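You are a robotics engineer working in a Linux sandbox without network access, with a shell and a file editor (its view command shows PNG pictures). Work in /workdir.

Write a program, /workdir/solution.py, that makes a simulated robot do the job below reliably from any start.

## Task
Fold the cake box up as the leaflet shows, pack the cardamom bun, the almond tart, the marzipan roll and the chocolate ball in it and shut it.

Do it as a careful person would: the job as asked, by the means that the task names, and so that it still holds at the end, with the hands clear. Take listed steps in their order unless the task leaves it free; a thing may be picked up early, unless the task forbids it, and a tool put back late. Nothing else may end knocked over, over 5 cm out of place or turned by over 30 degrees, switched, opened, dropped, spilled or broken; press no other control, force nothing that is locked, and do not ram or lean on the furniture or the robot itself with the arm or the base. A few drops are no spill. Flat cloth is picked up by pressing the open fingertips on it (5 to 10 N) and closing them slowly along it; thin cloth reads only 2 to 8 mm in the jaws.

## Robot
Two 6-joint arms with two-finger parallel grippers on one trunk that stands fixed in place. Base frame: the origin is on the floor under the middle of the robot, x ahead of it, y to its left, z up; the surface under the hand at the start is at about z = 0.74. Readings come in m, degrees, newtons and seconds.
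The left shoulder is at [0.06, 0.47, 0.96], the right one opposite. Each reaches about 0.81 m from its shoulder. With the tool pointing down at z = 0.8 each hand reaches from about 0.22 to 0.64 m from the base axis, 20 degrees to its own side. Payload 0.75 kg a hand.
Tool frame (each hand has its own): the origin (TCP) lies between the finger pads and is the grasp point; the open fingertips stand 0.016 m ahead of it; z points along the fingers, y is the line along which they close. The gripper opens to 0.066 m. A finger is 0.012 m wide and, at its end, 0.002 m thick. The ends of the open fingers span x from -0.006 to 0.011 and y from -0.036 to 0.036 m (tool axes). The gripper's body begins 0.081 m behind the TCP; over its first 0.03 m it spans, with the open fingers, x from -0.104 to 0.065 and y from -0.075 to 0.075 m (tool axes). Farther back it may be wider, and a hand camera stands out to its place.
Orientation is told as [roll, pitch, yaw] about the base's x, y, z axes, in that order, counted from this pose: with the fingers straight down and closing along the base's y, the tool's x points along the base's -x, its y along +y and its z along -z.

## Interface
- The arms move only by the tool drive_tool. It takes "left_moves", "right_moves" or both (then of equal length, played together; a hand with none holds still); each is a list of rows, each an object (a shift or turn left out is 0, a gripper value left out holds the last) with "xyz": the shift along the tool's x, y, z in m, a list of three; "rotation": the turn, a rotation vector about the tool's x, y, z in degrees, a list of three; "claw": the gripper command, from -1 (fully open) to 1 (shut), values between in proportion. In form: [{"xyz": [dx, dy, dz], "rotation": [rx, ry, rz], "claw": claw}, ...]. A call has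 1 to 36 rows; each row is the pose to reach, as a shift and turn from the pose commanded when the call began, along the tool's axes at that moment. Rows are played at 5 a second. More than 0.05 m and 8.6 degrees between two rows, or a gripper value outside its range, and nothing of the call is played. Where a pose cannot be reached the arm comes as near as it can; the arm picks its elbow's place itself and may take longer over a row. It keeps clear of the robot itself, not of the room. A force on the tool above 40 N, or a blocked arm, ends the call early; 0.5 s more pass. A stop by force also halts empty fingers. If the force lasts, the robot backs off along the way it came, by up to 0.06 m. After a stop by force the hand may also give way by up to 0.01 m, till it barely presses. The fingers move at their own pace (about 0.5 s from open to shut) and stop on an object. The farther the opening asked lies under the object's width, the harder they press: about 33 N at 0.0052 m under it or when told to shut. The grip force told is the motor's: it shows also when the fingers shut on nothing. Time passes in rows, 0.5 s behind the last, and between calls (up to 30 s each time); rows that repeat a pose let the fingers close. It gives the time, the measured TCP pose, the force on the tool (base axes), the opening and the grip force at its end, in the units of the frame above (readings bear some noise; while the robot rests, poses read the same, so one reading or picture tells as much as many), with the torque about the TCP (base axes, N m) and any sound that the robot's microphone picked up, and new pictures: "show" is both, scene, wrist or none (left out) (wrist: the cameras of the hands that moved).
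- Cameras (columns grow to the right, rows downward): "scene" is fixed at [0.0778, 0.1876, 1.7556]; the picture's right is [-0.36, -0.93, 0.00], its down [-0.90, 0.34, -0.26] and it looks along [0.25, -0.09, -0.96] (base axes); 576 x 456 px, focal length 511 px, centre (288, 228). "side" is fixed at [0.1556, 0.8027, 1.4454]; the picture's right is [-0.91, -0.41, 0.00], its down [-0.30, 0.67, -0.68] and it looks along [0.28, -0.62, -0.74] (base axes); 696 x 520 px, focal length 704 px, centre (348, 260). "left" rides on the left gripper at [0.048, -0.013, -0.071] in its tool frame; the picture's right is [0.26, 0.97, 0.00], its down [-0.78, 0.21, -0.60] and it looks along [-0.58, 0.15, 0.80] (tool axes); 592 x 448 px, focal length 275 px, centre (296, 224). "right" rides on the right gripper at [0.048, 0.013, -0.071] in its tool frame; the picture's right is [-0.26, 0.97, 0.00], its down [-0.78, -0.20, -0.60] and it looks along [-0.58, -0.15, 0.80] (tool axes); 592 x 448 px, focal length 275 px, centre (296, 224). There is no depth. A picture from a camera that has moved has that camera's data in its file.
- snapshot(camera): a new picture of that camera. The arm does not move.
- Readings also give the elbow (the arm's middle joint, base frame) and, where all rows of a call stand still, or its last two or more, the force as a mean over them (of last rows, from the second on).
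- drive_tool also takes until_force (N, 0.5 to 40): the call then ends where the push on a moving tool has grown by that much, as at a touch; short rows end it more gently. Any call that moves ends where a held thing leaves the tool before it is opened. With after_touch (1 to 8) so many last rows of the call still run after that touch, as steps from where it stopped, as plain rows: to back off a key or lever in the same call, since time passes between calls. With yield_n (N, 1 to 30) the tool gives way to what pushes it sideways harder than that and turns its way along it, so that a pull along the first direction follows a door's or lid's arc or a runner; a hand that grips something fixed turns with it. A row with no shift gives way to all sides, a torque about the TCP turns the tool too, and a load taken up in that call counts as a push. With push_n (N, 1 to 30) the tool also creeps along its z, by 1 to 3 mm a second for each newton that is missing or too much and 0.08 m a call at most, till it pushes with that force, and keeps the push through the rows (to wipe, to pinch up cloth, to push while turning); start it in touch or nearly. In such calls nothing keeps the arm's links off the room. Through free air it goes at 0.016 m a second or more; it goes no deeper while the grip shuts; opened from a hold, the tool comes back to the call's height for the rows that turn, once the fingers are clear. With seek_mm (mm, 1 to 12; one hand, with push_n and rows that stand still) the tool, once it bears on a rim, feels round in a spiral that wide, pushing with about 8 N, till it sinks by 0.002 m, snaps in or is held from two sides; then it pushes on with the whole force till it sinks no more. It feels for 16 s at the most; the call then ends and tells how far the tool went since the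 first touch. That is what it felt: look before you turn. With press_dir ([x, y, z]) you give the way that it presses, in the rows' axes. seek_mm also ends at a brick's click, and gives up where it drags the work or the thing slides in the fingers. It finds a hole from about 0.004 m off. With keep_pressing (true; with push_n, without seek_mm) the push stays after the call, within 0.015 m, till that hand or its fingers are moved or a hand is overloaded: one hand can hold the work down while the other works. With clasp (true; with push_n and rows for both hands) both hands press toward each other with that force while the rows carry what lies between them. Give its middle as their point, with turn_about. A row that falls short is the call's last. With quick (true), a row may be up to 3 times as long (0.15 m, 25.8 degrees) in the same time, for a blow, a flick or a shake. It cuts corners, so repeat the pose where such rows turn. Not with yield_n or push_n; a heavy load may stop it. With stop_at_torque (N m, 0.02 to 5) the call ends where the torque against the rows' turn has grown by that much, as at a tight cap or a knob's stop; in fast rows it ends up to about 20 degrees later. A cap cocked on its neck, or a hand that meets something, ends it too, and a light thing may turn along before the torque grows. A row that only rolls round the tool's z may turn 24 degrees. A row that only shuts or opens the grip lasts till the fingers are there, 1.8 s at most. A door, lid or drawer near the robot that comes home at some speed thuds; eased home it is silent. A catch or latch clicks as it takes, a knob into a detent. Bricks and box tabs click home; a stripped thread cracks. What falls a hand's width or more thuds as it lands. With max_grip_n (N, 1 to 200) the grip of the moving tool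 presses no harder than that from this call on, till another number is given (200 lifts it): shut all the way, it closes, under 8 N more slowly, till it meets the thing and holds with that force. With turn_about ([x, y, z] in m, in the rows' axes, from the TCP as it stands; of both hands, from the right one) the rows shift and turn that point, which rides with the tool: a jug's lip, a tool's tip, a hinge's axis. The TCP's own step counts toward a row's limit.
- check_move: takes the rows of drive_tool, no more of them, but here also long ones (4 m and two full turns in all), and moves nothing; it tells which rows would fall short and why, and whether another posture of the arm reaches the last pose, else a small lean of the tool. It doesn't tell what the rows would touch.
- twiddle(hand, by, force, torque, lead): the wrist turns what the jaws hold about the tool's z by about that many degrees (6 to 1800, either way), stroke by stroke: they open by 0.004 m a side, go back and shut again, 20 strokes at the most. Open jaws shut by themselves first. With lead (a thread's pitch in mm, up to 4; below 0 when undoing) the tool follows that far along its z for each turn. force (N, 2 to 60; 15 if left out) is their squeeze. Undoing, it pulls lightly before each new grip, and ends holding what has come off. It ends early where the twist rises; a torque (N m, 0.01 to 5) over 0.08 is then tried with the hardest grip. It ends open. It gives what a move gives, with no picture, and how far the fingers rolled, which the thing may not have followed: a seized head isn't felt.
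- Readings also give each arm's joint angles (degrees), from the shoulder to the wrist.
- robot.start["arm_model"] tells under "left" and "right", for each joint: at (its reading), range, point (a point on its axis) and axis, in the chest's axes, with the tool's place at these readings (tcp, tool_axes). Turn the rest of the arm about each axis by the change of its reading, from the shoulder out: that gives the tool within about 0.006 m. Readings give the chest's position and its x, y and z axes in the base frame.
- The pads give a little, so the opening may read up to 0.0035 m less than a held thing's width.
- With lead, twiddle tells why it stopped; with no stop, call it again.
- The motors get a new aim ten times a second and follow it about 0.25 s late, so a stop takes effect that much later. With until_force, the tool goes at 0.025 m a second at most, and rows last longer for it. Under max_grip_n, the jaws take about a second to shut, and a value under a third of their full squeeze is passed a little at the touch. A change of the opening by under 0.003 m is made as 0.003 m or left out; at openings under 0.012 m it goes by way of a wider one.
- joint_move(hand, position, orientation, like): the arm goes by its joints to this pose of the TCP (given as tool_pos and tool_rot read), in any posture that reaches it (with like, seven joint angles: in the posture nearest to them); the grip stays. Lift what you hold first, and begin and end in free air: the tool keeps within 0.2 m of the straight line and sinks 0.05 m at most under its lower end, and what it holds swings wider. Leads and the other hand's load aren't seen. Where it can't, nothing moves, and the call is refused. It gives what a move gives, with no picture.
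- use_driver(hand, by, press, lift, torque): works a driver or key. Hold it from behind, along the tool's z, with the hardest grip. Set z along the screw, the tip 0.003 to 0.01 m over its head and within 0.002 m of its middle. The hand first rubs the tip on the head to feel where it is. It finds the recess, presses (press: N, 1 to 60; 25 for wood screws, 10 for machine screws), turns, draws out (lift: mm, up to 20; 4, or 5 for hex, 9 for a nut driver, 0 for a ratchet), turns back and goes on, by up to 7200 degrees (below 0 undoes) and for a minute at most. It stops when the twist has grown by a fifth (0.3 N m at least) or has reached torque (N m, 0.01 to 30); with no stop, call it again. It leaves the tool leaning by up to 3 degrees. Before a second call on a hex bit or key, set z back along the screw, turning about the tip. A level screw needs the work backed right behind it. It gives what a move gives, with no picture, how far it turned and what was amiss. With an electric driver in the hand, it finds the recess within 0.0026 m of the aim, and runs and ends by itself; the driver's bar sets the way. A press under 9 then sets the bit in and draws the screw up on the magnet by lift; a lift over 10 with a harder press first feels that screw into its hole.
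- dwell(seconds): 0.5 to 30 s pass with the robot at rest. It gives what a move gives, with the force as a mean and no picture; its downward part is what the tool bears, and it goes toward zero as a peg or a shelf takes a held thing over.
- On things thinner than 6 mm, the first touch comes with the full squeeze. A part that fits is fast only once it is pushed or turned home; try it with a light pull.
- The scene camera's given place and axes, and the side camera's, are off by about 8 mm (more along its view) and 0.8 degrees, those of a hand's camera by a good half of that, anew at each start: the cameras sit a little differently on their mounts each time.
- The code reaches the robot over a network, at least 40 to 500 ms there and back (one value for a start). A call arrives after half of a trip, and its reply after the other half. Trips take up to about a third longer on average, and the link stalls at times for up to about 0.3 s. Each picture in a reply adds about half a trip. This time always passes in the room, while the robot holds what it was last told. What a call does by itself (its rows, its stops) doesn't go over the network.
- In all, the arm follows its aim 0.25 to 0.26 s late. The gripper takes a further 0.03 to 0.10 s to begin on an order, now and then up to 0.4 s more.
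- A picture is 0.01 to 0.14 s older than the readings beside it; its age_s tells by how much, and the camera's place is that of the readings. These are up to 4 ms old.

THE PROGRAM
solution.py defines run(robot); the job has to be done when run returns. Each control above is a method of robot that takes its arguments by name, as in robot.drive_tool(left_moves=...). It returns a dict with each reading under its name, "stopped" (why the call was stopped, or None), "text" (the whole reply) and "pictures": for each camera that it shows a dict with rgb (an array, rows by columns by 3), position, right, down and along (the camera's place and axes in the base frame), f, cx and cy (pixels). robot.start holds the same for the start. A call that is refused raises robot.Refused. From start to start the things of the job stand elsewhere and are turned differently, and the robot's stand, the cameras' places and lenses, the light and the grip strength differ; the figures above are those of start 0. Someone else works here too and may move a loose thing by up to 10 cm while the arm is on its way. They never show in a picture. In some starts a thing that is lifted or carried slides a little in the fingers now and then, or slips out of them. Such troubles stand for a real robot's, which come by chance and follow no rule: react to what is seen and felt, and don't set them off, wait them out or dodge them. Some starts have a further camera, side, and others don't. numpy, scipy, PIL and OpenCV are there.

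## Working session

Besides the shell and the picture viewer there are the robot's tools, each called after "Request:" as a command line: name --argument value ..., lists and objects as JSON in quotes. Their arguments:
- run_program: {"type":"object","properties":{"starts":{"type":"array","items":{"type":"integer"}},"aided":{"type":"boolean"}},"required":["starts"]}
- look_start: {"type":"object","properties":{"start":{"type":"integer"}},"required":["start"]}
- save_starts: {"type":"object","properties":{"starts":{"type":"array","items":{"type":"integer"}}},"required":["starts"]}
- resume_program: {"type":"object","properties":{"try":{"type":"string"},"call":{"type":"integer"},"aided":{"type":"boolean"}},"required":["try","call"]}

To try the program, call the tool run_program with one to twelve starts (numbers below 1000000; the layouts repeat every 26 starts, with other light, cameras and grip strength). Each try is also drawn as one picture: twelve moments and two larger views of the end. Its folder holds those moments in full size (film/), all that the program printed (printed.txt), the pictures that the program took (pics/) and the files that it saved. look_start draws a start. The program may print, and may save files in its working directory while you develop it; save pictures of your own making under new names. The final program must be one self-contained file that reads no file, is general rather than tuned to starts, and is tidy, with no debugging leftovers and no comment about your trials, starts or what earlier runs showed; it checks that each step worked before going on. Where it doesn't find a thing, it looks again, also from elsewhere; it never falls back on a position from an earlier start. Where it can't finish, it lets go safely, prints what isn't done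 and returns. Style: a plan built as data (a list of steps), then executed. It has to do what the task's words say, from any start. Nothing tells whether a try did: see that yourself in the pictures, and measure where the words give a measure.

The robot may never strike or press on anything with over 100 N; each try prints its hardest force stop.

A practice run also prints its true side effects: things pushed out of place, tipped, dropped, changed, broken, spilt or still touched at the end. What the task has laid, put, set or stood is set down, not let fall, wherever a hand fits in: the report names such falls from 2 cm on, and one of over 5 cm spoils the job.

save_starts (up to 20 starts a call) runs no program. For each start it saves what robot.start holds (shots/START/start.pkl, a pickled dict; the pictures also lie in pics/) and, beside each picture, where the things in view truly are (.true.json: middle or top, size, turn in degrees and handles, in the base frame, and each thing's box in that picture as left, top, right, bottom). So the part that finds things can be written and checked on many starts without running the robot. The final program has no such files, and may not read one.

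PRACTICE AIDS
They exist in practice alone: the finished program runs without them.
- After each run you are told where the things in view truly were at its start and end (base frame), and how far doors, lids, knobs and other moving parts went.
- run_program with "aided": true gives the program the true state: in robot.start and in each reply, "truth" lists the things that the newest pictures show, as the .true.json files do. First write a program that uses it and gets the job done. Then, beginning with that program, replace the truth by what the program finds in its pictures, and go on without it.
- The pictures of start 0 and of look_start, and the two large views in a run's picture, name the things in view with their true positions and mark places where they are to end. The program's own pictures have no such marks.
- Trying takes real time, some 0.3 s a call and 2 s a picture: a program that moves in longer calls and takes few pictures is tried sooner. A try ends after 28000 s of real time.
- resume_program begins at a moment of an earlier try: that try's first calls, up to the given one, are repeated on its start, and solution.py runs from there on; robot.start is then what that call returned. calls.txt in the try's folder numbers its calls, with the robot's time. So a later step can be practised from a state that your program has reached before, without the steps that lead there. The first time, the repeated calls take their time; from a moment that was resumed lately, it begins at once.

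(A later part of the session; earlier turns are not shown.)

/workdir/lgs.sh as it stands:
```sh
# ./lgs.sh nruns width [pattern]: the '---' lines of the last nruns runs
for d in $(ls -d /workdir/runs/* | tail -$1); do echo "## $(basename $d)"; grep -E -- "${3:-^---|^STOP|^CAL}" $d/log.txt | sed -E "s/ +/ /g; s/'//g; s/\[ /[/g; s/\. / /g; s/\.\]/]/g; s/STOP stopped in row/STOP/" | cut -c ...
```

```bash
cd /workdir
cat dev/prim3.py dev/prim4.py dev/prim5.py dev/e43.py dev/e44.py dev/e45.py dev/e46.py
```

```text
def borne(A):
    J=fk(A.h,A.qm,True)[:3,1]; return (-J@A.F-2*A.sl[1]-.9*A.sl[2])/-J[2]
class Press:
    "one hand bears on the table with about N newtons; pose(row, n) gives a way point"
    def __init__(s,b,h,N,pose): s.b=b; s.h=h; s.A=b.arm[h]; s.N=N; s.n=N*.7; s.pose=pose; s.tr=[]
    def go(s,rows,chunk=3,hold=0,gain=.45,show='none',vel=.04,**kw):
        for i in range(0,len(rows),chunk):
            last=i+chunk>=len(rows)
            r=s.b.go(**{s.h:[s.pose(x,s.n) for x in rows[i:i+chunk]]},vel=vel,w=8.01,hold=hold*last,show=show if last else 'none',**kw)
            if r['stopped'] and 'held' not in r['stopped']: s.n*=.75; s.tr.append('X'); continue
            s.e=min(s.N-borne(s.A),(32-np.linalg.norm(s.A.F))*1.5); s.n=np.clip(s.n+np.clip(s.e*gain,-6,6),3,50); s.tr.append(f'{borne(s.A):.0f}')
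    def build(s,row):
        s.e=9
        for i in range(6):
            s.go([row],hold=1,gain=.9)
            if abs(s.e)<2.5: break
        s.tr=[f'n{s.n:.0f}']
    def off(s,up=.08):
        p,R=s.A.des; s.b.go(**{s.h:[(p,R),(p+[0,0,up],R)]},show='wrist',hold=1); s.b.refit('scene')
def seat(b,f,N,d,th=0,w=66):
    def pose(row,n):
        th,w,g=row; return (f.at(d,3+2*cs(th)[1]),f.O(th),None if g is None else g/1000,f.F(0,-n),-f.sg*w/2000)
    p,R,_,_,o=pose((th,w,w),0)
    b.jgo(**{f.h:(p+[0,0,.07]-R[:,1]*o,R,w/1000)})
    b.go(**{f.h:[(p+[0,0,.01],R,None,None,o)]},free=True,hold=1)
    b.go(**{f.h:[(p,R,None,None,o)]},vel=.004)
    P=Press(b,f.h,N,pose); P.build((th,w,None)); return P
def leave(P,th):
    w=P.A.w*1000; ws=np.linspace(w,66,max(3,int(th/7)+2))[1:]; P.n*=.55
    P.go([(th,ws[0],ws[0])]+[(a,x,x) for a,x in zip(ramp(th,0,len(ws)),ws)],chunk=30,max_grip_n=200); P.off()
def first4(b,f,N=24,G=10,D=4,top=34):
    A=b.arm[f.h]; L=f.L; w=min(66,L+D+5); w1=L+D; a=-1.3; P=seat(b,f,N,-D,a,w)
    drop=lambda: -np.radians(tilt(b,f))*w; tq=lambda: A.T@A.R[:,0]*f.sg; T0=tq()
    for i in range(12):
        if abs(tq()-T0)>.35 and drop()>1.9 or drop()>2.9: break
        a-=np.clip((2.2-drop())*.6,.25,.7); P.go([(a,w,None)],hold=1,gain=.3)
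    o=[P.tr[0],f'a{a:.1f} {drop():.1f}:{tq()-T0:.2f}']; P.tr=[]
    P.go([(a,x,w1-10) for x in (w,(w+w1)/2,w1)],hold=6,max_grip_n=G)
    o+=[f'| {A.w*1000-w1:.1f}/{A.gf:.0f} {drop():.1f}']
    for c in ramp(a,top,6):
        w=A.w*1000
        if A.gf<2 and w<w1-D-2 or w<w1-8: break
        P.go([(x,w,None) for x in ramp(a,c,6 if a<10 else 3)],chunk=9,show='wrist' if c>top-1 else 'none'); a=c
        o+=[f'{A.w*1000-w1:.1f}/{A.gf:.0f}']
    m=f.ang(); tr=P.tr[:]; leave(P,max(a,1)); log('---',b.n,short(f),G,*o,'F',*tr,m,'=>',f.ang())
def again(b,f,N=22,G=6,top=45,Dm=22,wait=1):
    A=b.arm[f.h]; L=f.L; rho=f.ang(); D=min(Dm,61-L*cs(rho)[0],rho*.6); P=seat(b,f,N,-D)
    w=D+L*cs(rho)[0]; P.go([(0,x,0) for x in ramp(66,w,3)],hold=6,max_grip_n=G); o=[f'D{D:.0f} {A.w*1000-w:.0f}/{A.gf:.0f} |']
    e=np.sqrt(max(0,L*L-min(L,A.w*1000-D+1)**2))
    def wid(t): c,s=cs(t); return D*c+np.sqrt(max(4,L*L-(e+D*s)**2))
    for a,c in zip(np.linspace(0,top,7),ramp(0,top,6)):
        k=A.w*1000-wid(a); P.go([(t,max(3,wid(t)+k),None) for t in ramp(a,c,3)]); o+=[f'{A.w*1000:.0f}/{A.gf:.0f}']
    P.go([(top,A.w*1000,None)],hold=wait*5,show='wrist'); m=f.ang(); tr=P.tr[:]
    leave(P,top); log('---',b.n,'  again',*o,'F',*tr,m,'=>',f.ang())
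def fold(b,f,goal=152,N=19,G=20,top=42,wait=6):
    A=b.arm[f.h]; D=min(42,60-f.L*cs(f.ang())[0]); P=seat(b,f,N,-D); w=(D-1)*cs(goal)[1]/cs(goal-top)[1]
    P.go([(t,66,None) for t in ramp(0,top,10)],chunk=2)
    P.go([(top,x,x) for x in ramp(66,w,12)],hold=3,max_grip_n=G); o=[goal,f'D{D:.0f} w{w:.0f}',st(b,f),'F',*P.tr]
    b.dwell(wait); b.snap('left'); sd=f.name.split()[0]; o+=['|',f.ang()]; P.n*=.6
    P.go([(top,x,x) for x in ramp(w,66,6)]+[(t,66,None) for t in ramp(top,0,6)],chunk=30,max_grip_n=200); P.off()
    log('---',b.n,'  fold',*o,'=>',f.ang(),b.ang(sd+' front ear') if 'side' in f.name else '',np.round(b.c[:2]*1000))
def ear(b,sx,sy,a1=160,R=44,N=22,h='left',wait=3,r=28,lift=7):
    name=('right' if sx>0 else 'left')+(' back' if sy>0 else ' front')+' ear'; A=b.arm[h]; side=name.split()[0]+' side'
    ab=b.ang(name); a0=max(0,ab); out=max(0,50*cs(b.ang(side))[0])
    u=lambda a: np.array([-sx*cs(a)[1],sy*cs(a)[0]]); O=np.array([sx*91.4,sy*73.3]); Pt=O+R*u(a1)
    hd=lambda v: np.degrees(np.arctan2(v[1],v[0])); sl=hd(u(a0-80))
    path=[]; aa=np.linspace(a0,a1-5,15)
    for a in aa:
        C=O+np.interp(a,[a0,a1],[r,R])*u(a)+(3+max(0,out*cs(a)[0])*.5)*u(a-90); v=C-Pt; path.append((hd(v),min(66,np.linalg.norm(v))))
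    S=np.degrees(np.unwrap(np.radians([sl]+[p[0] for p in path]))); Wd=[66]+[p[1] for p in path]
    def pose(row,n=0,z=3):
        s,w,a=row; d=np.array(cs(s)); k=np.array([sx*np.interp(a,[35,90],[-7,3]),0]); v=k-d*(k@d)+lift*d
        return (b.W(*Pt,z),b.B@lean(hd(v),np.linalg.norm(v),s+180*flip),w/1000,[0,0,-n],(-1 if flip==0 else 1)*w/2000)
    cost=[]
    for flip in (0,1):
        try: cost.append(abs(np.unwrap([A.toq(*pose((s,0,0))[:2])[5] for s in S])).max())
        except ValueError: cost.append(9)
    flip=int(np.argmin(cost)); r0=(sl,66,a0)
    p,Rr,_,_,o=pose(r0,z=85); b.jgo(**{h:(p-Rr[:,1]*o,Rr,.066)})
    b.go(**{h:[pose(r0,z=12)]},free=True,hold=1,vel=.02); b.go(**{h:[pose(r0)]},vel=.004)
    P=Press(b,h,N,pose); P.build(r0); o=[flip,round(ab)]; rows=list(zip(S[1:],Wd[1:],aa))
    P.go(rows[:9],vel=.025,show='wrist'); o+=[round(b.ang(name)),round(b.ang(side))]
    P.go(rows[9:],vel=.025,hold=wait*5,show='wrist'); o+=['|',round(b.ang(name)),round(b.ang(side)),f'{A.w*1000:.0f}/{A.gf:.0f} F',*P.tr]
    k=int(np.argmin(np.abs(aa-.52*a1))); s=S[1+k]; w=min(66,Wd[1+k]+12); P.n*=.7
    P.go([(a,x,99) for a,x in zip(ramp(S[-1],s,6),ramp(Wd[-1],w,6))],chunk=9,vel=.02); P.off(.085)
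    log('---',b.n,name,*o,'=>',b.ang(name),b.ang(side),np.round(b.c[:2]*1000),round(rvec(b.B)[2]))
def raise_(b,F,home,goal,yaw=0,tol=.012):
    k=0
    for i in range(9):
        a=F(b).ang()
        if a>=goal: return True
        place(b,home,yaw,tol)
        if a<7: first4(b,F(b),G=(9,8,11)[i%3],top=34 if F is not IW else 44)
        elif a<62: again(b,F(b))
        else:
            fold(b,F(b),min(160,max(140,goal+67+3*k))); k+=1
            if k>2: return
def auto(robot,*cks):
    "the checkpoint whose time fits robot.start"
    def t(c):
        d,n=c.split('/'); return float([l for l in open(f'/workdir/runs/{d}/calls.txt') if l.split()[0]==n][0].split()[1])
    return load(robot,min(cks,key=lambda c:abs(t(c)-robot.start['time_s'])))
def anchor(b,x=0,y=45,N=22,a=27):
    p=b.W(x,y,3); R=b.B@lean(-90,a,90); b.jgo(left=(p+[0,0,.08],R,0)); b.go(left=[(p+[0,0,.01],R)],free=True,hold=1); b.go(left=[(p,R)],vel=.004)
    P=Press(b,'left',N,lambda row,n:(p,R,None,[0,0,-n])); P.build(0); return P
V=lambda a: np.array(cs(a))
def aslant(f,lam): return f.O(-lam)@rv([0,-f.sg*min(7,lam/4),0])
def wedge(b,x0=0,lam=42,spin=90):
    f=Flap(b,'front wall',x0,-76.5,-90,61,spin,'right')
    def row(u,z,Fu=0,Fz=0): return (f.at(u,z),aslant(f,lam),.066,f.F(Fu,Fz),f.sg*.033)
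    e=60+54*cs(b.ang('inner wall')+b.ang('wall top'))[0]
    p,R,_,_,o=row(e+8,70); b.jgo(right=(p-R[:,1]*o,R,.066)); b.go(right=[row(e+8,14)],free=True,hold=1,vel=.02)
    arc=lambda a: row(*(48*V(a)+2*V(a-90)+[0,1.5]),*(min(5,a/8)*V(a+90)))
    for tag,rows in (('in',[row(e+6,4),row(e-12,4)]),('up',[row(88,22,-1,2)]),('root',[row(66,4,-2,0)]),('w30',[row(57,8,-2,2),row(49,18,-2,3),arc(30)]),('w60',[arc(45),arc(60)]),('w88',[arc(75),arc(88)])):
        b.go(right=rows,vel=.01,hold=2 if tag!='w88' else 10,show='wrist'); tell(b,tag)
    b.go(right=[row(*(48*V(a)+2*V(a-90)+[0,1.5])) for a in (70,50)]+[row(50,34),row(95,85)],vel=.02,hold=1,show='wrist'); tell(b,'free')
def over(b,x0=-50,ell=36,spin=270,G=9):
    f=Flap(b,'front wall',x0,-76.5,-90,61,spin,'right'); A=b.arm['right']
    def row(u,z,lam,w,Fu=0,Fz=0,g=None): return (f.at(u,z),aslant(f,lam),(w if g is None else g)/1000,f.F(Fu,Fz),-f.sg*w/2000)
    def cfg(h0,rel,lam,w=None,F=4,out=0):
        ell=np.interp(rel,[90,120,155],[28,36,46]); h1=min(90,(rel-20)*.65); psi=h0+rel; H1=53.2*V(h0)+[0,1.5]; H2=H1+6.7*V(h0+h1)
        p=H2+ell*V(psi)+(out+3.5+(52-ell)*np.tan(np.radians(np.clip(113-lam-psi,0,40))))*V(psi-90)
        if w is None: j=V(-lam); n=V(h0-90); w=max((H1+2*n-p)@j,(2-(p-[0,1.5])@n)/(j@n))
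        return row(*p,lam,w,*(F*V(min(psi+90,h0+185))))
    h0=b.ang('front wall'); rel=b.ang('inner wall')+b.ang('wall top')
    p,R=cfg(h0,rel,30,0,0,20)[:2]; b.go(right=[(b.arm['right'].des[0]+[0,0,.03],b.arm['right'].des[1])]); b.jgo(right=(p+[0,0,.07],R,0)); b.go(right=[(p,R)],free=True,hold=1,vel=.02)
    steps=[('h88',[cfg(h0+5,rel+3,30,0,1),cfg(70,rel+12,30,0,3),cfg(88,max(55,rel+20),30,0)],{}),
        ('r90',[cfg(89,70,27,30),cfg(89,90,22,None)],{}),('r120',[cfg(89,105,17,None),cfg(89,120,12)],dict(max_grip_n=14)),
        ('r150',[cfg(89,135,7,F=6),cfg(89,150,3,F=8)],{}),('low',[row(-27,10,0,31,0,-3)],{}),
        ('sq15',[row(-22,10,0,24,0,-1,g=0)],dict(max_grip_n=15)),('sq22',[row(-16,10,0,18,g=0)],dict(max_grip_n=22)),('sq33',[row(-9,10,0,10,g=0)],dict(max_grip_n=200))]
    for tag,rows,kw in steps:
        r=b.go(right=rows,vel=.008,hold=4,show='wrist',**kw); tell(b,tag); b.save(str(b.n),True)
        if 'click' in r['text']: break
        if r['stopped'] and 'held' not in r['stopped']: return False
    return True
def ridge(b,u=-5):
    unpress(b,'left',.09); b.refit('scene'); tell(b,'unanchored')
    for x,az,a in ((60,-90,20),(65,-115,25),(70,-125,30),(75,-135,30),(75,-110,35)):
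        p=b.W(x,-76.5-u,59.5); R=b.B@lean(az,a,180)
        try: b.jgo(left=(p+[0,0,.03],R,0)); b.go(left=[(p+[0,0,.008],R)],free=True,hold=1,show='wrist'); break
        except ValueError as e: log('---',x,az,a,str(e)[:150])
    b.go(left=[(p,R)],vel=.004)
    for n in (8,14,20,26,32):
        b.go(left=[(p-[0,0,n/10000],R,None,b.B@[0,.15*n,-n])],hold=3,show='wrist'); tell(b,f'press{n} {borne(b.arm["left"]):.0f}','left')
    b.save(str(b.n),True); b.go(left=[(p,R),(p+[0,0,.05],R)],hold=1,show='wrist'); tell(b,'unpressed')
    p,R=b.arm['right'].des; b.go(right=[(p,R,.014),(p,R,.022)],hold=3,show='wrist',max_grip_n=200); tell(b,'open'); b.save(str(b.n),True)

def unstraddle(b):
    p,R=b.arm['right'].des; b.go(right=[(p,R,.014),(p,R,.022)],hold=3,show='wrist',max_grip_n=200); tell(b,'open')
    b.go(right=[(p,R,.04),(p+[0,0,.1],R)],hold=3,show='wrist'); tell(b,'up'); unpress(b,'left',.09); b.refit('scene'); tell(b,'free')
def tl(b,tag,h='left'):
    A=b.arm[h]; p,R=A.tip(A.qm); c,B=b.frame()
    log('---',b.n,tag,*[round(b.ang(n)) for n in ('back wall','lid','lid flap')],'|',*[round(b.ang(n)) for n in ('right lid wing','left lid wing','right back ear','left back ear','right side','left side')],'|',*[round(b.ang(n)) for n in ('front wall','wall top','inner wall')],np.round(B.T@(p-c)*1000),np.round(B.T@A.F),'box',np.round(c[:2]*1000),round(rvec(B)[2]),b.truth['cake box']['tilt'] or '')
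def onridge(b,N,x=0,y=-73.2,a=25,spin=180):
    p=b.W(x,y,57); R=b.B@lean(90,a,spin)@rv([0,0,0]); b.jgo(right=(p+[0,0,.06],R,0)); b.go(right=[(p+[0,0,.008],R)],free=True,hold=1); b.go(right=[(p,R)],vel=.004)
    P=Press(b,'right',N,lambda row,n:(p,R,None,[0,0,-n])); P.n=8; P.build(0); return P
def straddle(b,x=-45,G=20):
    R=b.B@lean(90,0,270); p=b.W(x,-73.2,12); b.jgo(right=(p+[0,0,.08],R,.035)); b.go(right=[(p,R)],free=True,hold=1,vel=.015); b.go(right=[(p,R,0,[0,0,-6])],hold=5,max_grip_n=G)
def lidpt(b0,b1,s,d=0): return 53.4*V(b0)+s*V(b0+b1)+d*V(b0+b1+90)+[0,1.5]
def floor(b,x=-35,y=20,N=24,a=22):
    p=b.W(x,y,3); R=b.B@lean(90,a,90); b.jgo(right=(p+[0,0,.09],R,0)); b.go(right=[(p+[0,0,.01],R)],free=True,hold=1); b.go(right=[(p,R)],vel=.004)
    P=Press(b,'right',N,lambda row,n:(p,R,None,[0,0,-n])); P.build(0); return P
def lidup(b,x0=0,s=123):
    f=Flap(b,'back wall',x0,76.6,90,196,90); phi=b.ang('lid flap')
    def held(b1,w,up=0):
        v,z=lidpt(0,b1,143)+(22+up)*V(b1+phi); return (f.at(v,z),f.O(phi-90+b1*.8),w/1000)
    b.jgo(left=held(0,34,70)); b.go(left=[held(0,34)],free=True,hold=1,vel=.015); b.go(left=[held(0,0)],hold=5,max_grip_n=10)
    b.go(left=[held(a,0)+([0,0,1.5],) for a in (6,12,18,24,30,35)],vel=.012,hold=3,show='wrist'); b.snap('scene'); tl(b,'lift')
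    b.go(left=[held(24,0),held(13,0),held(13,40),held(13,40),held(13,40,60)],vel=.015,hold=1,show='wrist',max_grip_n=200); b.snap('scene'); tl(b,'back')
    def row(v,z,lam=45,F=(0,0),w=66,g=None): return (f.at(v,z),f.O(-lam),(w if g is None else g)/1000,f.F(*F),f.sg*w/2000)
    b0,b1=b.ang('back wall'),b.ang('lid'); e=lidpt(b0,b1,143); z=max(5,e[1]-16)
    p,R,_,_,o=row(e[0]+25,110); b.jgo(left=(p-R[:,1]*o,R,.066)); b.go(left=[row(e[0]+14,z)],free=True,hold=1,vel=.02)
    on=lambda b0,b1,lam=45,F=(0,0),w=66,g=None: row(*lidpt(b0,b1,s,-2),lam,F,w,g)
    pull=lambda b0,b1,F: on(b0,b1,90-b0-b1,F,6,0)
    for tag,rows,kw in (('in',[row(e[0]-19,z)],{}),('l85',[on(2,a,F=1.5*V(a+90)) for a in (b1+6,30,42,54,66,76,85)],{}),
        ('fold',[on(2,85,45,w=w) for w in (50,35,24)],dict(max_grip_n=16)),('grip',[on(2,83,l,w=w) for l,w in ((35,18),(25,13),(15,9))]+[on(2,80,8,w=6,g=0)],{}),
        ('p30',[pull(a,k,6*V(a+90)) for a,k in ((10,74),(20,66),(30,58))],{}),('p60',[pull(a,k,5*V(a+90)) for a,k in ((45,45),(60,33))],{}),('p90',[pull(a,k,4*V(a+90)) for a,k in ((75,20),(90,8))],{})):
        b.go(left=rows,vel=.012,hold=4 if tag!='p90' else 20,show='wrist',**kw); b.snap('scene'); tl(b,tag+f' {b.arm["left"].w*1000:.0f}/{b.arm["left"].gf:.0f}')
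    b.go(left=[pull(a,k,(0,0)) for a,k in ((75,10),(60,12),(47,13))],vel=.015,hold=1)
    p,R=b.arm['left'].des; b.go(left=[on(47,13,30,w=w) for w in (25,45,66)]+[row(*(lidpt(47,13,s,-2)+60*V(45)),30)],vel=.02,hold=1,show='wrist',max_grip_n=200); b.refit('scene'); tl(b,'free')
def stopper(b,x=0,z=40,y=-82):
    p=b.W(x,y,z); R=b.B@lean(90,45,180); b.jgo(right=(p+[0,0,.1],b.B@lean(90,25,135))); b.jgo(right=(p+b.B@[0,-.03,.05],R,.066)); b.go(right=[(p+b.B@[0,-.01,0],R)],free=True,hold=1); b.go(right=[(p,R)],hold=1,vel=.005)
def shut(b,x0=0,s=58):
    f=Flap(b,'back wall',x0,76.6,90,196,90)
    def row(b0,b1,F=2,d=-3,s=s):
        lam=np.interp(b0+b1,[60,100,170],[55,45,15]); return (f.at(*lidpt(b0,b1,s,d)),f.O(-lam),0,f.F(*(F*V(b0+b1+90))))
    b0,b1=b.ang('back wall'),b.ang('lid'); p,R=row(b0,b1,0,-30,s+20)[:2]; p0,R0_=b.arm['left'].des
    b.go(left=[(p0+b.B@[0,.05,0],R0_,0)]); b.go(left=[(p+b.B@[0,.05,.02],R),row(b0,b1,0,-12,s+4)],free=True,hold=1,vel=.025)
    for tag,rows in (('s100',[row(a,k,s=s-j) for a,k,j in ((60,b1+2,1),(75,b1+4,2),(90,b1+6,3))]),('s125',[row(91,k,s=s-3) for k in (27,35)]),('s140',[row(91,k,s=s-2) for k in (42,50)]),('s152',[row(91,k,3) for k in (56,62)]),
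        ('s160',[row(91,70,3)]),('s168',[row(91,78,3)]),('s180',[row(91,k,4) for k in (84,90)]),('press10',[row(91,90,10)]),('press20',[row(91,90,20)])):
        b.go(left=rows,vel=.008,hold=3,show='wrist'); b.snap('scene'); tl(b,tag); b.save(str(b.n),True)
    b.dwell(10); b.go(left=[row(90,90,0),row(90,80,0),row(90,65,0),row(90,50,0)],hold=3,show='wrist',vel=.01); b.snap('scene'); tl(b,'released')
def prefix2(robot):
    b=prefixL(robot); b.jgo(left=(np.array([0.30,0.42,0.98]),R0)); W=b.W; B=b.B
    for p,R in [(W(40,-150,130),lean(90,20,90)),(W(40,-60,100),lean(70,40,130)),(W(0,-70,110),lean(110,35,180)),(W(0,-100,90),lean(90,35,60)),(W(-20,-170,110),lean(90,5,170)),(W(-30,-160,120),lean(120,20,0))]:
        try: b.jgo(right=(p,B@R,0.066),show='wrist')
        except ValueError as e: log('--- skip',str(e)[:80])
    a=b.arm['right']; a.x=calibrate('right',[p for p in b.shots if p['cam']=='right'],b.c,b.B); a.des=a.tip(a.q)
    b.jgo(right=(np.array([0.30,-0.35,0.98]),R0)); return b
def upright(b,sx):
    carry(b,b.c[:2],rvec(b.B)[2],sx)
def run(robot):
    b=prefix2(robot)
    with quiet():
      try:
        P1=(.36,.19); P2=(.418,.21)
        raise_(b,RS,P1,60,tol=.025); raise_(b,RW,(.36,.15),65,6,.02); raise_(b,LF_,(.37,.16),65,3,.03)
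        raise_(b,LS,P2,60); raise_(b,LW,P2,65); raise_(b,IW,P2,7,tol=.02)
        P1=(.39,.22)
        raise_(b,LS,P1,86,tol=.018); raise_(b,RS,P1,86,tol=.03)
        for sx,sy in ((-1,1),(-1,-1),(1,1),(1,-1)):
            place(b,P1 if sx<0 else (.36,.225),tol=.02); ear(b,sx,sy)
        upright(b,-1); carry(b,(.335,.11),-5); b.refit('scene'); log('---',b.n,'done')
      except ValueError as e: log('---',b.n,str(e)[:200])
def run(robot):
    b=auto(robot,'062_start28/989','062_start45/1181','062_start48/1554')
    with quiet():
      try:
        anchor(b,-20); b.refit('scene'); tell(b,'anchored'); wedge(b); b.refit('scene')
        over(b); unstraddle(b)
      except ValueError as e: log('---',b.n,str(e)[:300])
def run(robot):
    b=auto(robot,'064_start45/1242')
    with quiet():
      try:
        P=onridge(b,20); b.snap('right'); tell(b,'ridge'); P.off(); tell(b,'off'); b.jgo(right=(np.array([0.30,-0.25,0.98]),R0))
        carry(b,(.40,.2),0); fold(b,LW(b),156); fold(b,LF_(b),170); carry(b,(.335,.11),-5); b.jgo(left=(np.array([0.33,0.35,0.95]),R0))
        straddle(b); b.refit('scene'); lidup(b); away(b,'right')
        onridge(b,18,-40,-77,42); b.refit('scene'); shut(b)
      except ValueError as e: log('---',b.n,str(e)[:300])
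def run(robot):
    b=auto(robot,'065_start45/1354')
    with quiet():
      try:
        b.jgo(left=(np.array([0.33,0.35,0.95]),R0)); P=floor(b); b.refit('scene'); lidup(b); P.off(.1)
        stopper(b); b.refit('scene'); shut(b)
      except ValueError as e: log('---',b.n,str(e)[:300])
```

```bash
cd /workdir; grep -n "^def \|^class \|^[A-Z_]* *=" dev/prim.py dev/prim2.py; sed -n 1,60p dev/prim.py
```

```text
dev/prim.py:1:def cs(a): return np.cos(np.radians(a)),np.sin(np.radians(a))
dev/prim.py:2:class Flap:
dev/prim.py:10:def drag(b,goal,yaw,N=20,h='left',pt=(20,0),spin=0):
dev/prim.py:17:def seat(b,f,N,d,th=-3.0,w=.066):
dev/prim.py:22:def stroke(b,f,rows,N,pull,**kw):
dev/prim.py:27:def IW(b): return Flap(b,'inner wall',0,-129.7,-90,58.3,90)
dev/prim.py:28:def LF_(b): return Flap(b,'lid flap',0,273,90,45.3,90)
dev/prim.py:29:def RW(b): return Flap(b,'right lid wing',86.3,200,0,46.1,0)
dev/prim.py:30:def LW(b): return Flap(b,'left lid wing',-86.3,200,180,46.1,0)
dev/prim.py:31:def RS(b): return Flap(b,'right side',91.4,0,0,53.5,0)
dev/prim.py:32:def LS(b): return Flap(b,'left side',-91.4,0,180,53.5,0)
dev/prim.py:33:def press(b,h,p,R,w,N):
dev/prim.py:36:def unpress(b,h,up=.08):
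dev/prim.py:38:def slide(b,h,goal,yaw,N=12):
dev/prim.py:42:def ramp(a,b,n): return np.linspace(a,b,n+1)[1:]
dev/prim.py:43:def tilt(b,f):
dev/prim.py:46:def st(b,f):
dev/prim.py:49:class quiet:
dev/prim.py:52:def level(b,f,N,d,w,drop):
dev/prim.py:59:def leave(b,f,d,th,w,N):
dev/prim.py:63:def first(b,f,N=24,G=12,top=48,d=-1):
dev/prim.py:79:def again(b,f,N=24,G=8,top=46,Dm=22,wait=3):
dev/prim.py:88:def crease(b,f,goal=68):
dev/prim.py:95:def carry(b,goal,yaw,sx=1,h='left',y=0,spin=0):
dev/prim.py:102:def ear(b,sx,sy,a1=158,R=44,N=22,h='left',wait=2,r=28,lift=7):
dev/prim.py:127:def FW(b): return Flap(b,'front wall',0,-76.5,-90,61,90)
dev/prim.py:128:def front(b,f,N=22,G=12,top=44,d=5):
dev/prim.py:135:def tell(b,tag,h='right'):
dev/prim.py:138:def anchor(b,N=24):
dev/prim.py:140:def roll(b,upto=9):
dev/prim.py:169:def roll2(b,x0=0):
dev/prim.py:192:def roll3(b,x0=0,ell=36):
dev/prim.py:214:def fold(b,f,goal=155,D=38,N=24,G=20,top=45,wait=10):
dev/prim.py:224:def first2(b,f,N=26,G=9,top=46,d=-3):
dev/prim.py:236:def prefixL(robot):
dev/prim.py:243:def first3(b,f,N,G,D,extra,stops=(1,7,13,19,30,44)):
dev/prim.py:264:def first4(b,f,N=25,G=10,D=4,stops=(10,21,32)):
dev/prim.py:285:def away(b,h='left'):
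dev/prim2.py:1:def borne(A):
dev/prim2.py:3:def bear(b,h,pose,N):
dev/prim2.py:13:def seat(b,f,N,d,th=-3.0,w=.066):
dev/prim2.py:19:def stroke(b,f,rows,n,pull,**kw):
dev/prim2.py:23:def nudge(A,n,N): e=N-borne(A); return np.clip(n+np.clip(np.sign(e)*max(0,abs(e)-4)*.6,-5,5),3,58)
dev/prim2.py:24:def IW(b): return Flap(b,'inner wall',0,-136.4,-90,51.6,90)
dev/prim2.py:25:def short(f): return ''.join(k[0] for k in f.name.split())
dev/prim2.py:26:def first4(b,f,N=25,G=10,D=4,stops=(10,21,32)):
dev/prim2.py:45:def again(b,f,N=22,G=8,top=46,Dm=22,wait=1):
dev/prim2.py:54:def fold(b,f,goal=152,D=38,N=22,G=20,top=45,wait=6):
dev/prim2.py:62:def place(b,home,yaw=0,tol=.012):
dev/prim2.py:67:def raise_(b,F,home,goal,yaw=0):
dev/prim2.py:75:def ear(b,sx,sy,a1=160,R=44,N=22,h='left',wait=2,r=28,lift=7):
def cs(a): return np.cos(np.radians(a)),np.sin(np.radians(a))
class Flap:
    def __init__(s,b,name,x,y,az,L,spin,h='left'):
        s.b=b; s.h=h; s.name=name; s.H=np.array([x,y,1.5]); s.az=az; s.u=np.r_[cs(az),0]; s.L=L; s.spin=spin; s.sg=1 if cs(az-spin)[0]>0 else -1
    def ang(s): return round(s.b.ang(s.name)+(s.b.ang('wall top') if s.name=='inner wall' else 0),1)
    def at(s,d,z): return s.b.W(*(s.H+s.u*d+[0,0,z-1.5]))
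    def on(s,a,r): c,n=cs(a); return s.at(r*c,1.5+r*n)
    def O(s,a): return s.b.B@lean(s.az,a,s.spin)
    def F(s,d,z): return s.b.B@(s.u*d+[0,0,z])
def drag(b,goal,yaw,N=20,h='left',pt=(20,0),spin=0):
    W=b.W; R=b.B@lean(0,0,spin); p=W(*pt,3); F=np.array([0,0,-N])
    b.jgo(**{h:(p+[0,0,.08],R,0.066)}); b.go(**{h:[(p+[0,0,.01],R)]},free=True,hold=1)
    b.go(**{h:[(p,R),(p,R,None,F)]},vel=.004,hold=1)
    b.c=np.array([*goal,0.74]); b.B=rv([0,0,yaw]); R1=b.B@lean(0,0,spin); p1=W(*pt,3); u=unit(p1-p)*N*.21
    b.go(**{h:[(p,R,None,F+u),(p1,R1,None,F+u)]},vel=.012,w=3,hold=3,tag='drag')
    b.go(**{h:[(p1,R1,None,F),(p1,R1),(p1+[0,0,.09],R1)]},hold=1); b.refit('scene')
def seat(b,f,N,d,th=-3.0,w=.066):
    R=f.O(th); p=f.at(d,3); F=f.F(0,-N); o=-f.sg*w/2
    b.jgo(**{f.h:(p+[0,0,.07]-R[:,1]*o,R,w)})
    b.go(**{f.h:[(p+[0,0,.01],R,None,None,o)]},free=True,hold=1)
    b.go(**{f.h:[(p,R,None,None,o),(p,R,None,F,o)]},vel=.004,hold=1)
def stroke(b,f,rows,N,pull,**kw):
    "rows: (d of inner tip, lean, true width mm, asked width mm)"
    way=[]; s=unit((f.at(0,0)-SH[f.h])*[1,1,0])@b.B@f.u
    for d,th,w,g in rows: R=f.O(th); way.append((f.at(d,3),R,None if g is None else g/1000,f.F(-pull,-N*np.interp(th,[8,25],[.92+.08*s,.8+.2*s])),-f.sg*w/2000))
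    return b.go(**{f.h:way},vel=.04,w=8.01,**kw)
def IW(b): return Flap(b,'inner wall',0,-129.7,-90,58.3,90)
def LF_(b): return Flap(b,'lid flap',0,273,90,45.3,90)
def RW(b): return Flap(b,'right lid wing',86.3,200,0,46.1,0)
def LW(b): return Flap(b,'left lid wing',-86.3,200,180,46.1,0)
def RS(b): return Flap(b,'right side',91.4,0,0,53.5,0)
def LS(b): return Flap(b,'left side',-91.4,0,180,53.5,0)
def press(b,h,p,R,w,N):
    b.jgo(**{h:(p+[0,0,.07],R,w)}); b.go(**{h:[(p+[0,0,.01],R)]},free=True,hold=1)
    b.go(**{h:[(p,R),(p,R,None,[0,0,-N])]},vel=.004,hold=1,tag='press')
def unpress(b,h,up=.08):
    p,R=b.arm[h].des; b.go(**{h:[(p,R),(p+[0,0,up],R)]},hold=1)
def slide(b,h,goal,yaw,N=12):
    p,R=b.arm[h].des; B=rv([0,0,yaw]); c=np.array([*goal,.74]); p1=c+B@b.B.T@(p-b.c); R1=B@b.B.T@R; F=np.array([0,0,-N]); u=unit(p1-p)*N*.2
    b.go(**{h:[(p,R,None,F+u),(p1,R1,None,F+u),(p1,R1,None,F)]},vel=.012,w=3,hold=2,tag='slide'); b.refit('scene')

def ramp(a,b,n): return np.linspace(a,b,n+1)[1:]
def tilt(b,f):
    a=b.arm[f.h]; p,R=a.tip(a.qm); return np.degrees(np.arcsin(R[2,1]*f.sg))

def st(b,f):
    a=b.arm[f.h]; p,R=a.tip(a.qm); pi=p-R[:,1]*f.sg*a.w/2
    return f'{a.w*1000:.1f}/{a.gf:.0f} z{(pi[2]-.74)*1000:.1f} t{tilt(b,f):.1f} F{a.F[2]:.0f}'
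class quiet:
    def __enter__(s): global log; s.l=log; log=lambda *a:s.l(*a) if a[0] in('STOP','---','TEXT') else None
    def __exit__(s,*a): global log; log=s.l
def level(b,f,N,d,w,drop):
    want=-np.degrees(drop/(f.L-d)); a0=want; seat(b,f,N,d,a0,w/1000)
    for i in range(4):
        e=want-tilt(b,f)
        if abs(e)<.3: break
        a0+=np.clip(e*1.2,-1.5,1.5); stroke(b,f,[(d,a0,w,None)],N,0,hold=1)
    return a0
def leave(b,f,d,th,w,N):
    ws=np.linspace(w,66,max(3,int(th/7)+2))[1:]
```

```bash
cd /workdir; sed -n '95,101p;135,137p;236,242p;285,286p' dev/prim.py; sed -n '62,66p' dev/prim2.py; cat dev/vis0.py dev/cal0.py; ls runs | tail -8; ./lgs.sh 1 220 '^---|^STOP|^TEXT'
```

```text
def carry(b,goal,yaw,sx=1,h='left',y=0,spin=0):
    a=b.ang('right side' if sx>0 else 'left side'); R=b.B@lean(0,0,spin); p=b.W(sx*(91.4+45/np.tan(np.radians(a))),y,22); up=np.array([0,0,.06])
    b.jgo(**{h:(p+up,R,.04)}); b.go(**{h:[(p,R)]},free=True,hold=1,vel=.015)
    b.go(**{h:[(p,R,0)]},hold=4,max_grip_n=20)
    b.c=np.array([*goal,0.74]); b.B=rv([0,0,yaw]); R=b.B@lean(0,0,spin); p=b.W(sx*91.4,y,23)
    b.go(**{h:[(p,R)]},vel=.015,w=4,hold=1,tag='carry')
    b.go(**{h:[(p,R,.04),(p,R),(p+up,R)]},hold=1,max_grip_n=200,vel=.015); b.refit('scene')
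def tell(b,tag,h='right'):
    A=b.arm[h]; p,R=A.tip(A.qm); c,B=b.frame()
    log('---',b.n,tag,*[round(b.ang(n)) for n in ('front wall','wall top','inner wall')],'|',*[round(b.ang(n)) for n in ('right side','left side','right front ear','left front ear')],'|',np.round(B.T@(p-c)*1000),f'{A.w*1000:.1f}/{A.gf:.0f}',np.round(B.T@A.F),'box',np.round(c[:2]*1000),round(rvec(B)[2]),b.truth['cake box']['tilt'] or '')
def prefixL(robot):
    b=Bot(robot); W=b.W; B=b.B
    b.jgo(left=(np.array([0.30,0.42,0.98]),R0),right=(np.array([0.30,-0.35,0.98]),R0)); b.snap('scene')
    for p,R in [(W(30,150,130),lean(0,0,0)),(W(40,60,110),lean(-90,30,30)),(W(40,-60,100),lean(-60,20,90)),(W(0,60,110),lean(180,25,90)),(W(-40,120,130),lean(180,15,170)),(W(20,200,130),lean(90,15,140))]:
        try: b.jgo(left=(p,B@R,0.066),show='wrist')
        except ValueError as e: log('skip',str(e)[:80])
    a=b.arm['left']; a.x=calibrate('left',[p for p in b.shots if p['cam']=='left'],b.c,b.B); a.des=a.tip(a.q); return b
def away(b,h='left'):
    p,R=b.arm[h].des; b.go(**{h:[(p,R,.066),(p+[0,0,.08],R)]},max_grip_n=200); b.refit('scene')
def place(b,home,yaw=0,tol=.012):
    for i in range(3):
        if np.linalg.norm(b.c[:2]-home)<tol and abs(rvec(b.B)[2]-yaw)<7: return
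        if b.ang('right side')>50: carry(b,home,yaw)
        else: drag(b,home,yaw,pt=(0,30),spin=90)
from scipy.optimize import least_squares
from scipy.ndimage import map_coordinates
TOP=0.0025
HALF=[(0,-188),(32.5,-188),(35,-191),(67.3,-191),(69.8,-188),(86.2,-188),(89.2,-131),(93.3,-131),(93.3,-82),(91.8,-76),(91.8,-74.3),(94.9,-74.3),(94.9,-133.5),(132.9,-133.5),(143,-113.2),(143,-74.3),(144.9,-74.3),(144.9,74.3),(143,74.3),(143,113.2),(132.9,133.5),(94.9,133.5),(94.9,74.3),(91.8,74.3),(91.8,131),(87.5,131),(87.5,136),(96.3,138),(105,143.5),(114,153),(122,165),(132.4,185.5),(132.4,249.1),(88,266.6),(88,274),(82.5,274),(70.8,318.3),(0,318.3)]
SLOT=[(32.3,-72.3),(32.3,-68),(68.8,-68),(68.8,-72.3)]
def segments(half=HALF,slot=SLOT):
    H=np.array(half,float); S=np.array(slot,float); out=[]
    for m in (1,-1):
        for a,b in list(zip(H[:-1],H[1:]))+list(zip(S,np.roll(S,-1,0))):
            a=a*[m,1]; b=b*[m,1]; out.append((a,b) if m>0 else (b,a))
    return np.array(out)
def samples(seg,step=4):
    I=[];T=[]
    for i,(a,b) in enumerate(seg):
        L=np.linalg.norm(b-a)
        if L<6: continue
        n=max(1,int((L-3)/step))
        for k in range(n): I.append(i); T.append((1.5+(L-3)*(k+.5)/n)/L)
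    return np.array(I),np.array(T)
def pts(seg,I,T):
    a,b=seg[I,0],seg[I,1]; P=a+(b-a)*T[:,None]; d=b-a; d/=np.linalg.norm(d,axis=1)[:,None]; N=np.c_[d[:,1],-d[:,0]]
    return np.c_[P/1000,np.full(len(P),TOP)],np.c_[N,np.zeros(len(P))]
def camof(p): return np.array(p['position']),np.column_stack([unit(p['right']),unit(p['down']),unit(p['along'])])
def project(p,o,R,P):
    d=(P-o)@R; z=np.maximum(d[...,2],1e-3); return np.stack([p['cx']-.5+p['f']*d[...,0]/z,p['cy']-.5+p['f']*d[...,1]/z],-1)
def look(im,uv): return map_coordinates(im,[uv[...,1],uv[...,0]],order=1,mode='constant',cval=np.nan)
def prep(p):
    im=cv2.GaussianBlur(p['rgb'].astype('f4'),(0,0),0.7); V=im.max(2); ratio=(im[...,2]+2)/(im[...,0]+2)
    dark=(V<95)&(ratio>0.62)|(V<45)
    dark=cv2.morphologyEx(dark.astype('u1'),cv2.MORPH_OPEN,np.ones((7,7),'u1')); dark=cv2.dilate(dark,np.ones((7,7),'u1'))>0
    card=(ratio>0.68)&(V>105); wood=(ratio<0.62)&~dark
    p['blue']=np.where(dark,np.nan,im[...,2]); p['cls']=np.where(dark,0,card*1.-wood*1.).astype('f4'); p['ratio']=ratio
def find(p,o,R,P,N,rng):
    uv=project(p,o,R,P); t=project(p,o,R,P+np.c_[-N[:,1],N[:,0],N[:,2]]*1e-3)-uv; n=np.c_[t[:,1],-t[:,0]]; n/=np.linalg.norm(n,axis=1)[:,None]+1e-9
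    n*=np.sign(((project(p,o,R,P+N*1e-3)-uv)*n).sum(1))[:,None]
    s=np.arange(-rng-2,rng+2.01,.5); pr=look(p['blue'],uv[:,None]+n[:,None]*s[None,:,None])
    g=(pr[:,:-4]-pr[:,4:])/(pr[:,:-4]+20); g=np.nan_to_num(g,nan=0); s=s[2:-2]
    g2=g*np.exp(-.5*(s/(rng*1.2))**2); k=np.clip(g2.argmax(1),1,len(s)-2); i=np.arange(len(k))
    d=np.nan_to_num(pr[:,1:-3]-pr[:,3:-1]); 
    kk=np.clip(k[:,None]+np.arange(-3,4),0,len(s)-1); w=np.maximum(d[i[:,None],kk],0)**2; off=(w*s[kk]).sum(1)/(w.sum(1)+1e-9)
    ins=look(p['cls'],uv+n*(off-2.5)[:,None])
    ok=(g[i,k]>0.25)&(ins>0.3)&(np.abs(off)<rng)&(((P-o)@R)[:,2]>0.03)
    return uv+n*off[:,None],n,ok
def moved(o,R,x,piv):
    D=cv2.Rodrigues(np.array(x[3:]))[0]; return piv+D@(o-piv)+x[:3],D@R
def fitcam(p,P,N,piv,sig=(0.006,0.07),rng=np.random.default_rng(0)):
    o0,R0_=camof(p); sg=np.repeat(sig,3); x=np.zeros(6)
    Pi=P[::3]-N[::3]*.005; Po=P[::3]+N[::3]*.005
    for blur,sc in ((4,1),(3,.4),(2,.15)):
        c=cv2.GaussianBlur(p['cls'],(0,0),blur)
        X=np.vstack([x,x+rng.normal(size=(400,6))*sg*sc]); S=[]
        for y in X:
            o,R=moved(o0,R0_,y,piv); S.append(np.nansum(np.maximum(look(c,project(p,o,R,Pi))-look(c,project(p,o,R,Po)),-.3))-.5*((y/sg)**2).sum())
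        x=X[np.argmax(S)]
    for r in (10,6,3,2):
        uv,n,ok=find(p,*moved(o0,R0_,x,piv),P,N,r)
        f=lambda y: np.r_[((project(p,*moved(o0,R0_,y,piv),P[ok])-uv[ok])*n[ok]).sum(1),y/sg]
        res=least_squares(f,x,loss='soft_l1',f_scale=.5,x_scale=sg); x=res.x
    cov=np.linalg.inv(res.jac.T@res.jac)
    return x,uv,n,ok,np.median(np.abs(res.fun[:-6])) if ok.any() else 9,np.sqrt(np.diag(cov))
def frame_of(T):
    Y=[];C=[]
    K={'right side':(91.4,0),'left side':(-91.4,0),'front wall':(0,-76.5),'back wall':(0,76.6),'wall top':(0,-129.7),'inner wall':(0,-136.4),'right front ear':(118.7,-73.2),'left front ear':(-118.7,-73.2),'right back ear':(118.7,73.2),'left back ear':(-118.7,73.2)}
    A=[(0,0)];Bv=[T['cake box']['centre'][:2]]
    for k,v in K.items():
        if 'cake box '+k in T and 'ear' not in k and k not in('wall top','inner wall') or 'cake box '+k in T and all(abs(t.get('now',0))<1 for t in T.values()): A.append(v); Bv.append(T['cake box '+k]['pivot'][:2])
    A=np.array(A)@[1,1j]/1000; Bv=np.array(Bv)@[1,1j]; r=((Bv-Bv.mean())*np.conj(A-A.mean())).sum(); r/=abs(r); c=Bv.mean()-r*A.mean()
    return np.array([c.real,c.imag,0.74]),Rz(np.angle(r))
MO={'left':np.array([48.15,-12.66,-70.75])/1000,'right':np.array([48.15,12.66,-70.75])/1000}
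MR={h:Rot.from_matrix(np.array([[0.256*s,0.9667,0],[-0.7755,0.2054*s,-0.597],[-0.5771,0.1528*s,0.8023]]).T).as_matrix() for h,s in (('left',1),('right',-1))}
TIP=np.array([0.0032,0,0.016])
def fmodel(w):
    P=[];Q=[]
    for sg in (1,-1):
        for a,d,n in (((8.14,2.12,16),(7.35,14.7,-35),14),((8.14,0,16),(-9.8,0,0),5),((-1.66,0,16),(-12.25,3.5,-35),14)):
            for u in np.linspace(.12 if n>5 else .2,1 if n>5 else .8,n): P.append((np.array(a)+np.array(d)*u+[0,w*500,0])*[1,sg,1]); Q.append(np.array(d)*[1,sg,1])
    return np.array(P)/1000,np.array(Q)/1000
def mount(h,x): return MO[h]+x[:3],cv2.Rodrigues(np.array(x[3:6]))[0]@MR[h]
def ffind(p,o,R,P,Q,w,rng):
    V=cv2.GaussianBlur(p['rgb'].astype('f4').mean(2),(0,0),.6)
    uv=project(p,o,R,P); t=project(p,o,R,P+Q*.01)-uv; n=np.c_[t[:,1],-t[:,0]]; n/=np.linalg.norm(n,axis=1)[:,None]
    c=project(p,o,R,np.c_[0*P[:,0]+.002,np.sign(P[:,1])*(w/2+.003),0*P[:,0]+.002]); n*=np.sign(((uv-c)*n).sum(1))[:,None]
    s=np.arange(-rng-1,rng+1.01,.5); pr=np.nan_to_num(look(V,uv[:,None]+n[:,None]*s[None,:,None])); d=pr[:,2:]-pr[:,:-2]; s=s[1:-1]
    k=(d*(pr[:,:-2]<130)).argmax(1); i=np.arange(len(k)); kk=np.clip(k[:,None]+np.arange(-3,4),0,len(s)-1); ww=np.maximum(d[i[:,None],kk],0)**2; off=(ww*s[kk]).sum(1)/(ww.sum(1)+1e-9)
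    return uv+n*off[:,None],n,d[i,k]>15
def fitmount(h,S):
    x=np.zeros(6); sg=np.array([.004,.003,.006,.007,.007,.007]); P,Q=fmodel(0.066)
    for r in (24,10,4,2):
        M=[ffind(p,*mount(h,x),P,Q,0.066,r) for p in S]
        x=least_squares(lambda y: np.concatenate([y/sg*.5]+[((project(p,*mount(h,y),P[ok])-uv[ok])*n[ok]).sum(1) for p,(uv,n,ok) in zip(S,M)]),x,loss='soft_l1',f_scale=.5,x_scale=sg).x
    return x
def grav(q):
    A=Rz(q[0]); e=A@Ry(q[1])@[0.05955,0,0.3]; F=A@Ry(q[1]+q[2]-np.pi/2); w=e+F[:,0]*LF; G=F@Rx(q[3]); H=G@Ry(q[4])
    m=0.96*0.1*H[:,0]; m3=m+0.96*(w-e)+0.135*F[:,0]; m2=m3+(1.69+.55)*e
    return -9.81*np.array([0]+[v[1]*a[0]-v[0]*a[1] for v,a in ((m2,A[:,1]),(m3,A[:,1]),(m,F[:,0]),(m,G[:,1]))]+[0])
def dqof(x,q): return x[6:12]+x[12:18]*grav(q)
def camera(p,x):
    h=p['cam']; q=p['q'][h]; tp,tR=fk(h,q+dqof(x,q)); o,R=mount(h,x); return tp+tR@o,tR@R
def calibrate(h,S,c,B):
    seg=segments(); P,N=pts(seg,*samples(seg)); P=P@B.T+c; N=N@B.T
    xm=fitmount(h,S); sg=np.r_[[.0005]*3,[.003]*3,.02,.02,.02,.03,.04,.06,1e-6,.001,.001,.006,.006,1e-6]; x0=np.r_[xm,np.zeros(12)]; E=[]
    for p in S:
        prep(p); o,R=camera(p,x0); p2=dict(p,position=o,right=R[:,0],down=R[:,1],along=R[:,2]); tp,tR=fk(h,p['q'][h]); piv=tp+tR@TIP
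        y,_,_,_,_,sd=fitcam(p2,P,N,piv,(0.005,0.045)); E.append(moved(o,R,y,piv)+(sd,))
    def f0(y):
        r=[(y-x0)/sg]
        for p,(o1,R1,sd) in zip(S,E):
            o,R=camera(p,y); r.append(np.r_[(o-o1)/(sd[:3].max()+.003),np.radians(rvec(R@R1.T))/(sd[3:].max()+.006)])
        return np.concatenate(r)
    x=least_squares(f0,x0,loss='soft_l1',x_scale=sg).x
    for r in (8,4,3):
        M=[find(p,*camera(p,x),P,N,r) for p in S]
        res=least_squares(lambda y: np.concatenate([(y-x0)/sg]+[((project(p,*camera(p,y),P[ok])-uv[ok])*n[ok]).sum(1)*.3 for p,(uv,n,ok) in zip(S,M)]),x,loss='soft_l1',f_scale=.3,x_scale=sg,max_nfev=12); x=res.x
    log('CAL',h,np.round(x[:3]*1e3,1),np.round((x-x0)[:3]*1e3,1),np.round(np.degrees(x[3:]),2),np.mean(np.abs(res.fun[18:]))/.3,[m[2].sum() for m in M])
    return x
062_start28
062_start45
062_start48
063_start45
064_start45
065_start45
066_start45
067_start45
## 067_start45
--- 1378 lift 14 16 100 | 89 88 80 83 89 90 | 90 80 99 [1 238 102] [-11 11 2] box [335 110] -5 
--- 1381 back 0 1 98 | 89 88 80 83 89 90 | 90 80 99 [-1 240 111] [-1 1 -9] box [335 109] -5 
--- 1388 in 66/0 0 2 98 | 89 87 80 83 89 90 | 90 80 99 [-2 249 27] [8 19 -9] box [336 105] -6 
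--- 1391 l85 65/0 0 87 98 | 89 87 80 83 89 90 | 90 80 99 [-0 117 168] [-9 5 9] box [336 103] -7 
--- 1394 fold 24/2 6 76 119 | 89 87 80 83 89 90 | 90 80 99 [-6 140 134] [1 1 4] box [336 103] -7 
--- 1397 grip 5/18 2 77 172 | 89 87 80 83 89 90 | 90 80 99 [-6 155 127] [-10 4 0] box [336 103] -7 
--- 1400 p30 4/15 28 63 172 | 89 87 80 84 89 89 | 90 80 99 [-6 121 153] [-7 8 -7] box [335 105] -6 
--- 1403 p60 4/15 58 41 172 | 89 87 87 87 89 89 | 90 80 99 [-7 86 172] [-5 11 -7] box [335 105] -6 
--- 1406 p90 4/17 74 33 172 | 89 87 88 88 89 89 | 90 80 99 [-6 52 173] [-3 11 -4] box [334 106] -5 
--- 1411 free 32 32 104 | 89 87 83 84 89 89 | 90 80 99 [-4 197 208] [-1 -2 -8] box [335 105] -5 
STOP 18 (left hand): the force on the tool passed 
--- 1430 s100 63 59 104 | 88 86 102 102 89 89 | 90 80 99 [-0 66 108] [1 1 -0] box [345 100] -7 
--- 1433 s125 65 59 104 | 87 85 102 109 89 89 | 90 81 99 [-0 62 107] [-9 24 17] box [341 96] -7 
STOP 3 (left hand): the force on the tool passed i
--- 1436 s140 67 58 104 | 85 84 102 112 89 89 | 90 81 99 [0 61 108] [7 -3 2] box [345 92] -7 
STOP 5 (left hand): the force on the tool passed i
--- 1439 s152 68 57 104 | 85 84 102 115 89 89 | 90 81 99 [-0 60 108] [4 -1 1] box [349 88] -7 
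STOP 6 (left hand): the force on the tool passed i
--- 1442 s160 73 55 104 | 84 84 102 122 89 89 | 90 81 98 [-1 56 104] [10 -5 1] box [350 87] -7 
STOP 6 (left hand): the force on the tool passed i
--- 1445 s168 75 55 104 | 85 85 102 113 89 89 | 90 81 98 [-1 53 102] [6 -4 2] box [351 85] -7 
--- 1448 s180 88 95 103 | 85 88 102 90 89 91 | 90 81 98 [-6 30 53] [1 1 8] box [340 97] -7 
--- 1451 press10 88 95 103 | 85 88 102 90 89 91 | 90 81 98 [-6 30 53] [7 -3 17] box [340 97] -7 
--- 1454 press20 88 96 103 | 85 88 102 90 89 91 | 90 81 98 [-7 31 53] [5 -8 22] box [340 97] -7 
--- 1458 released 87 84 103 | 89 89 102 90 89 91 | 90 81 98 [-8 44 93] [10 -7 -4] box [339 98] -7 
```

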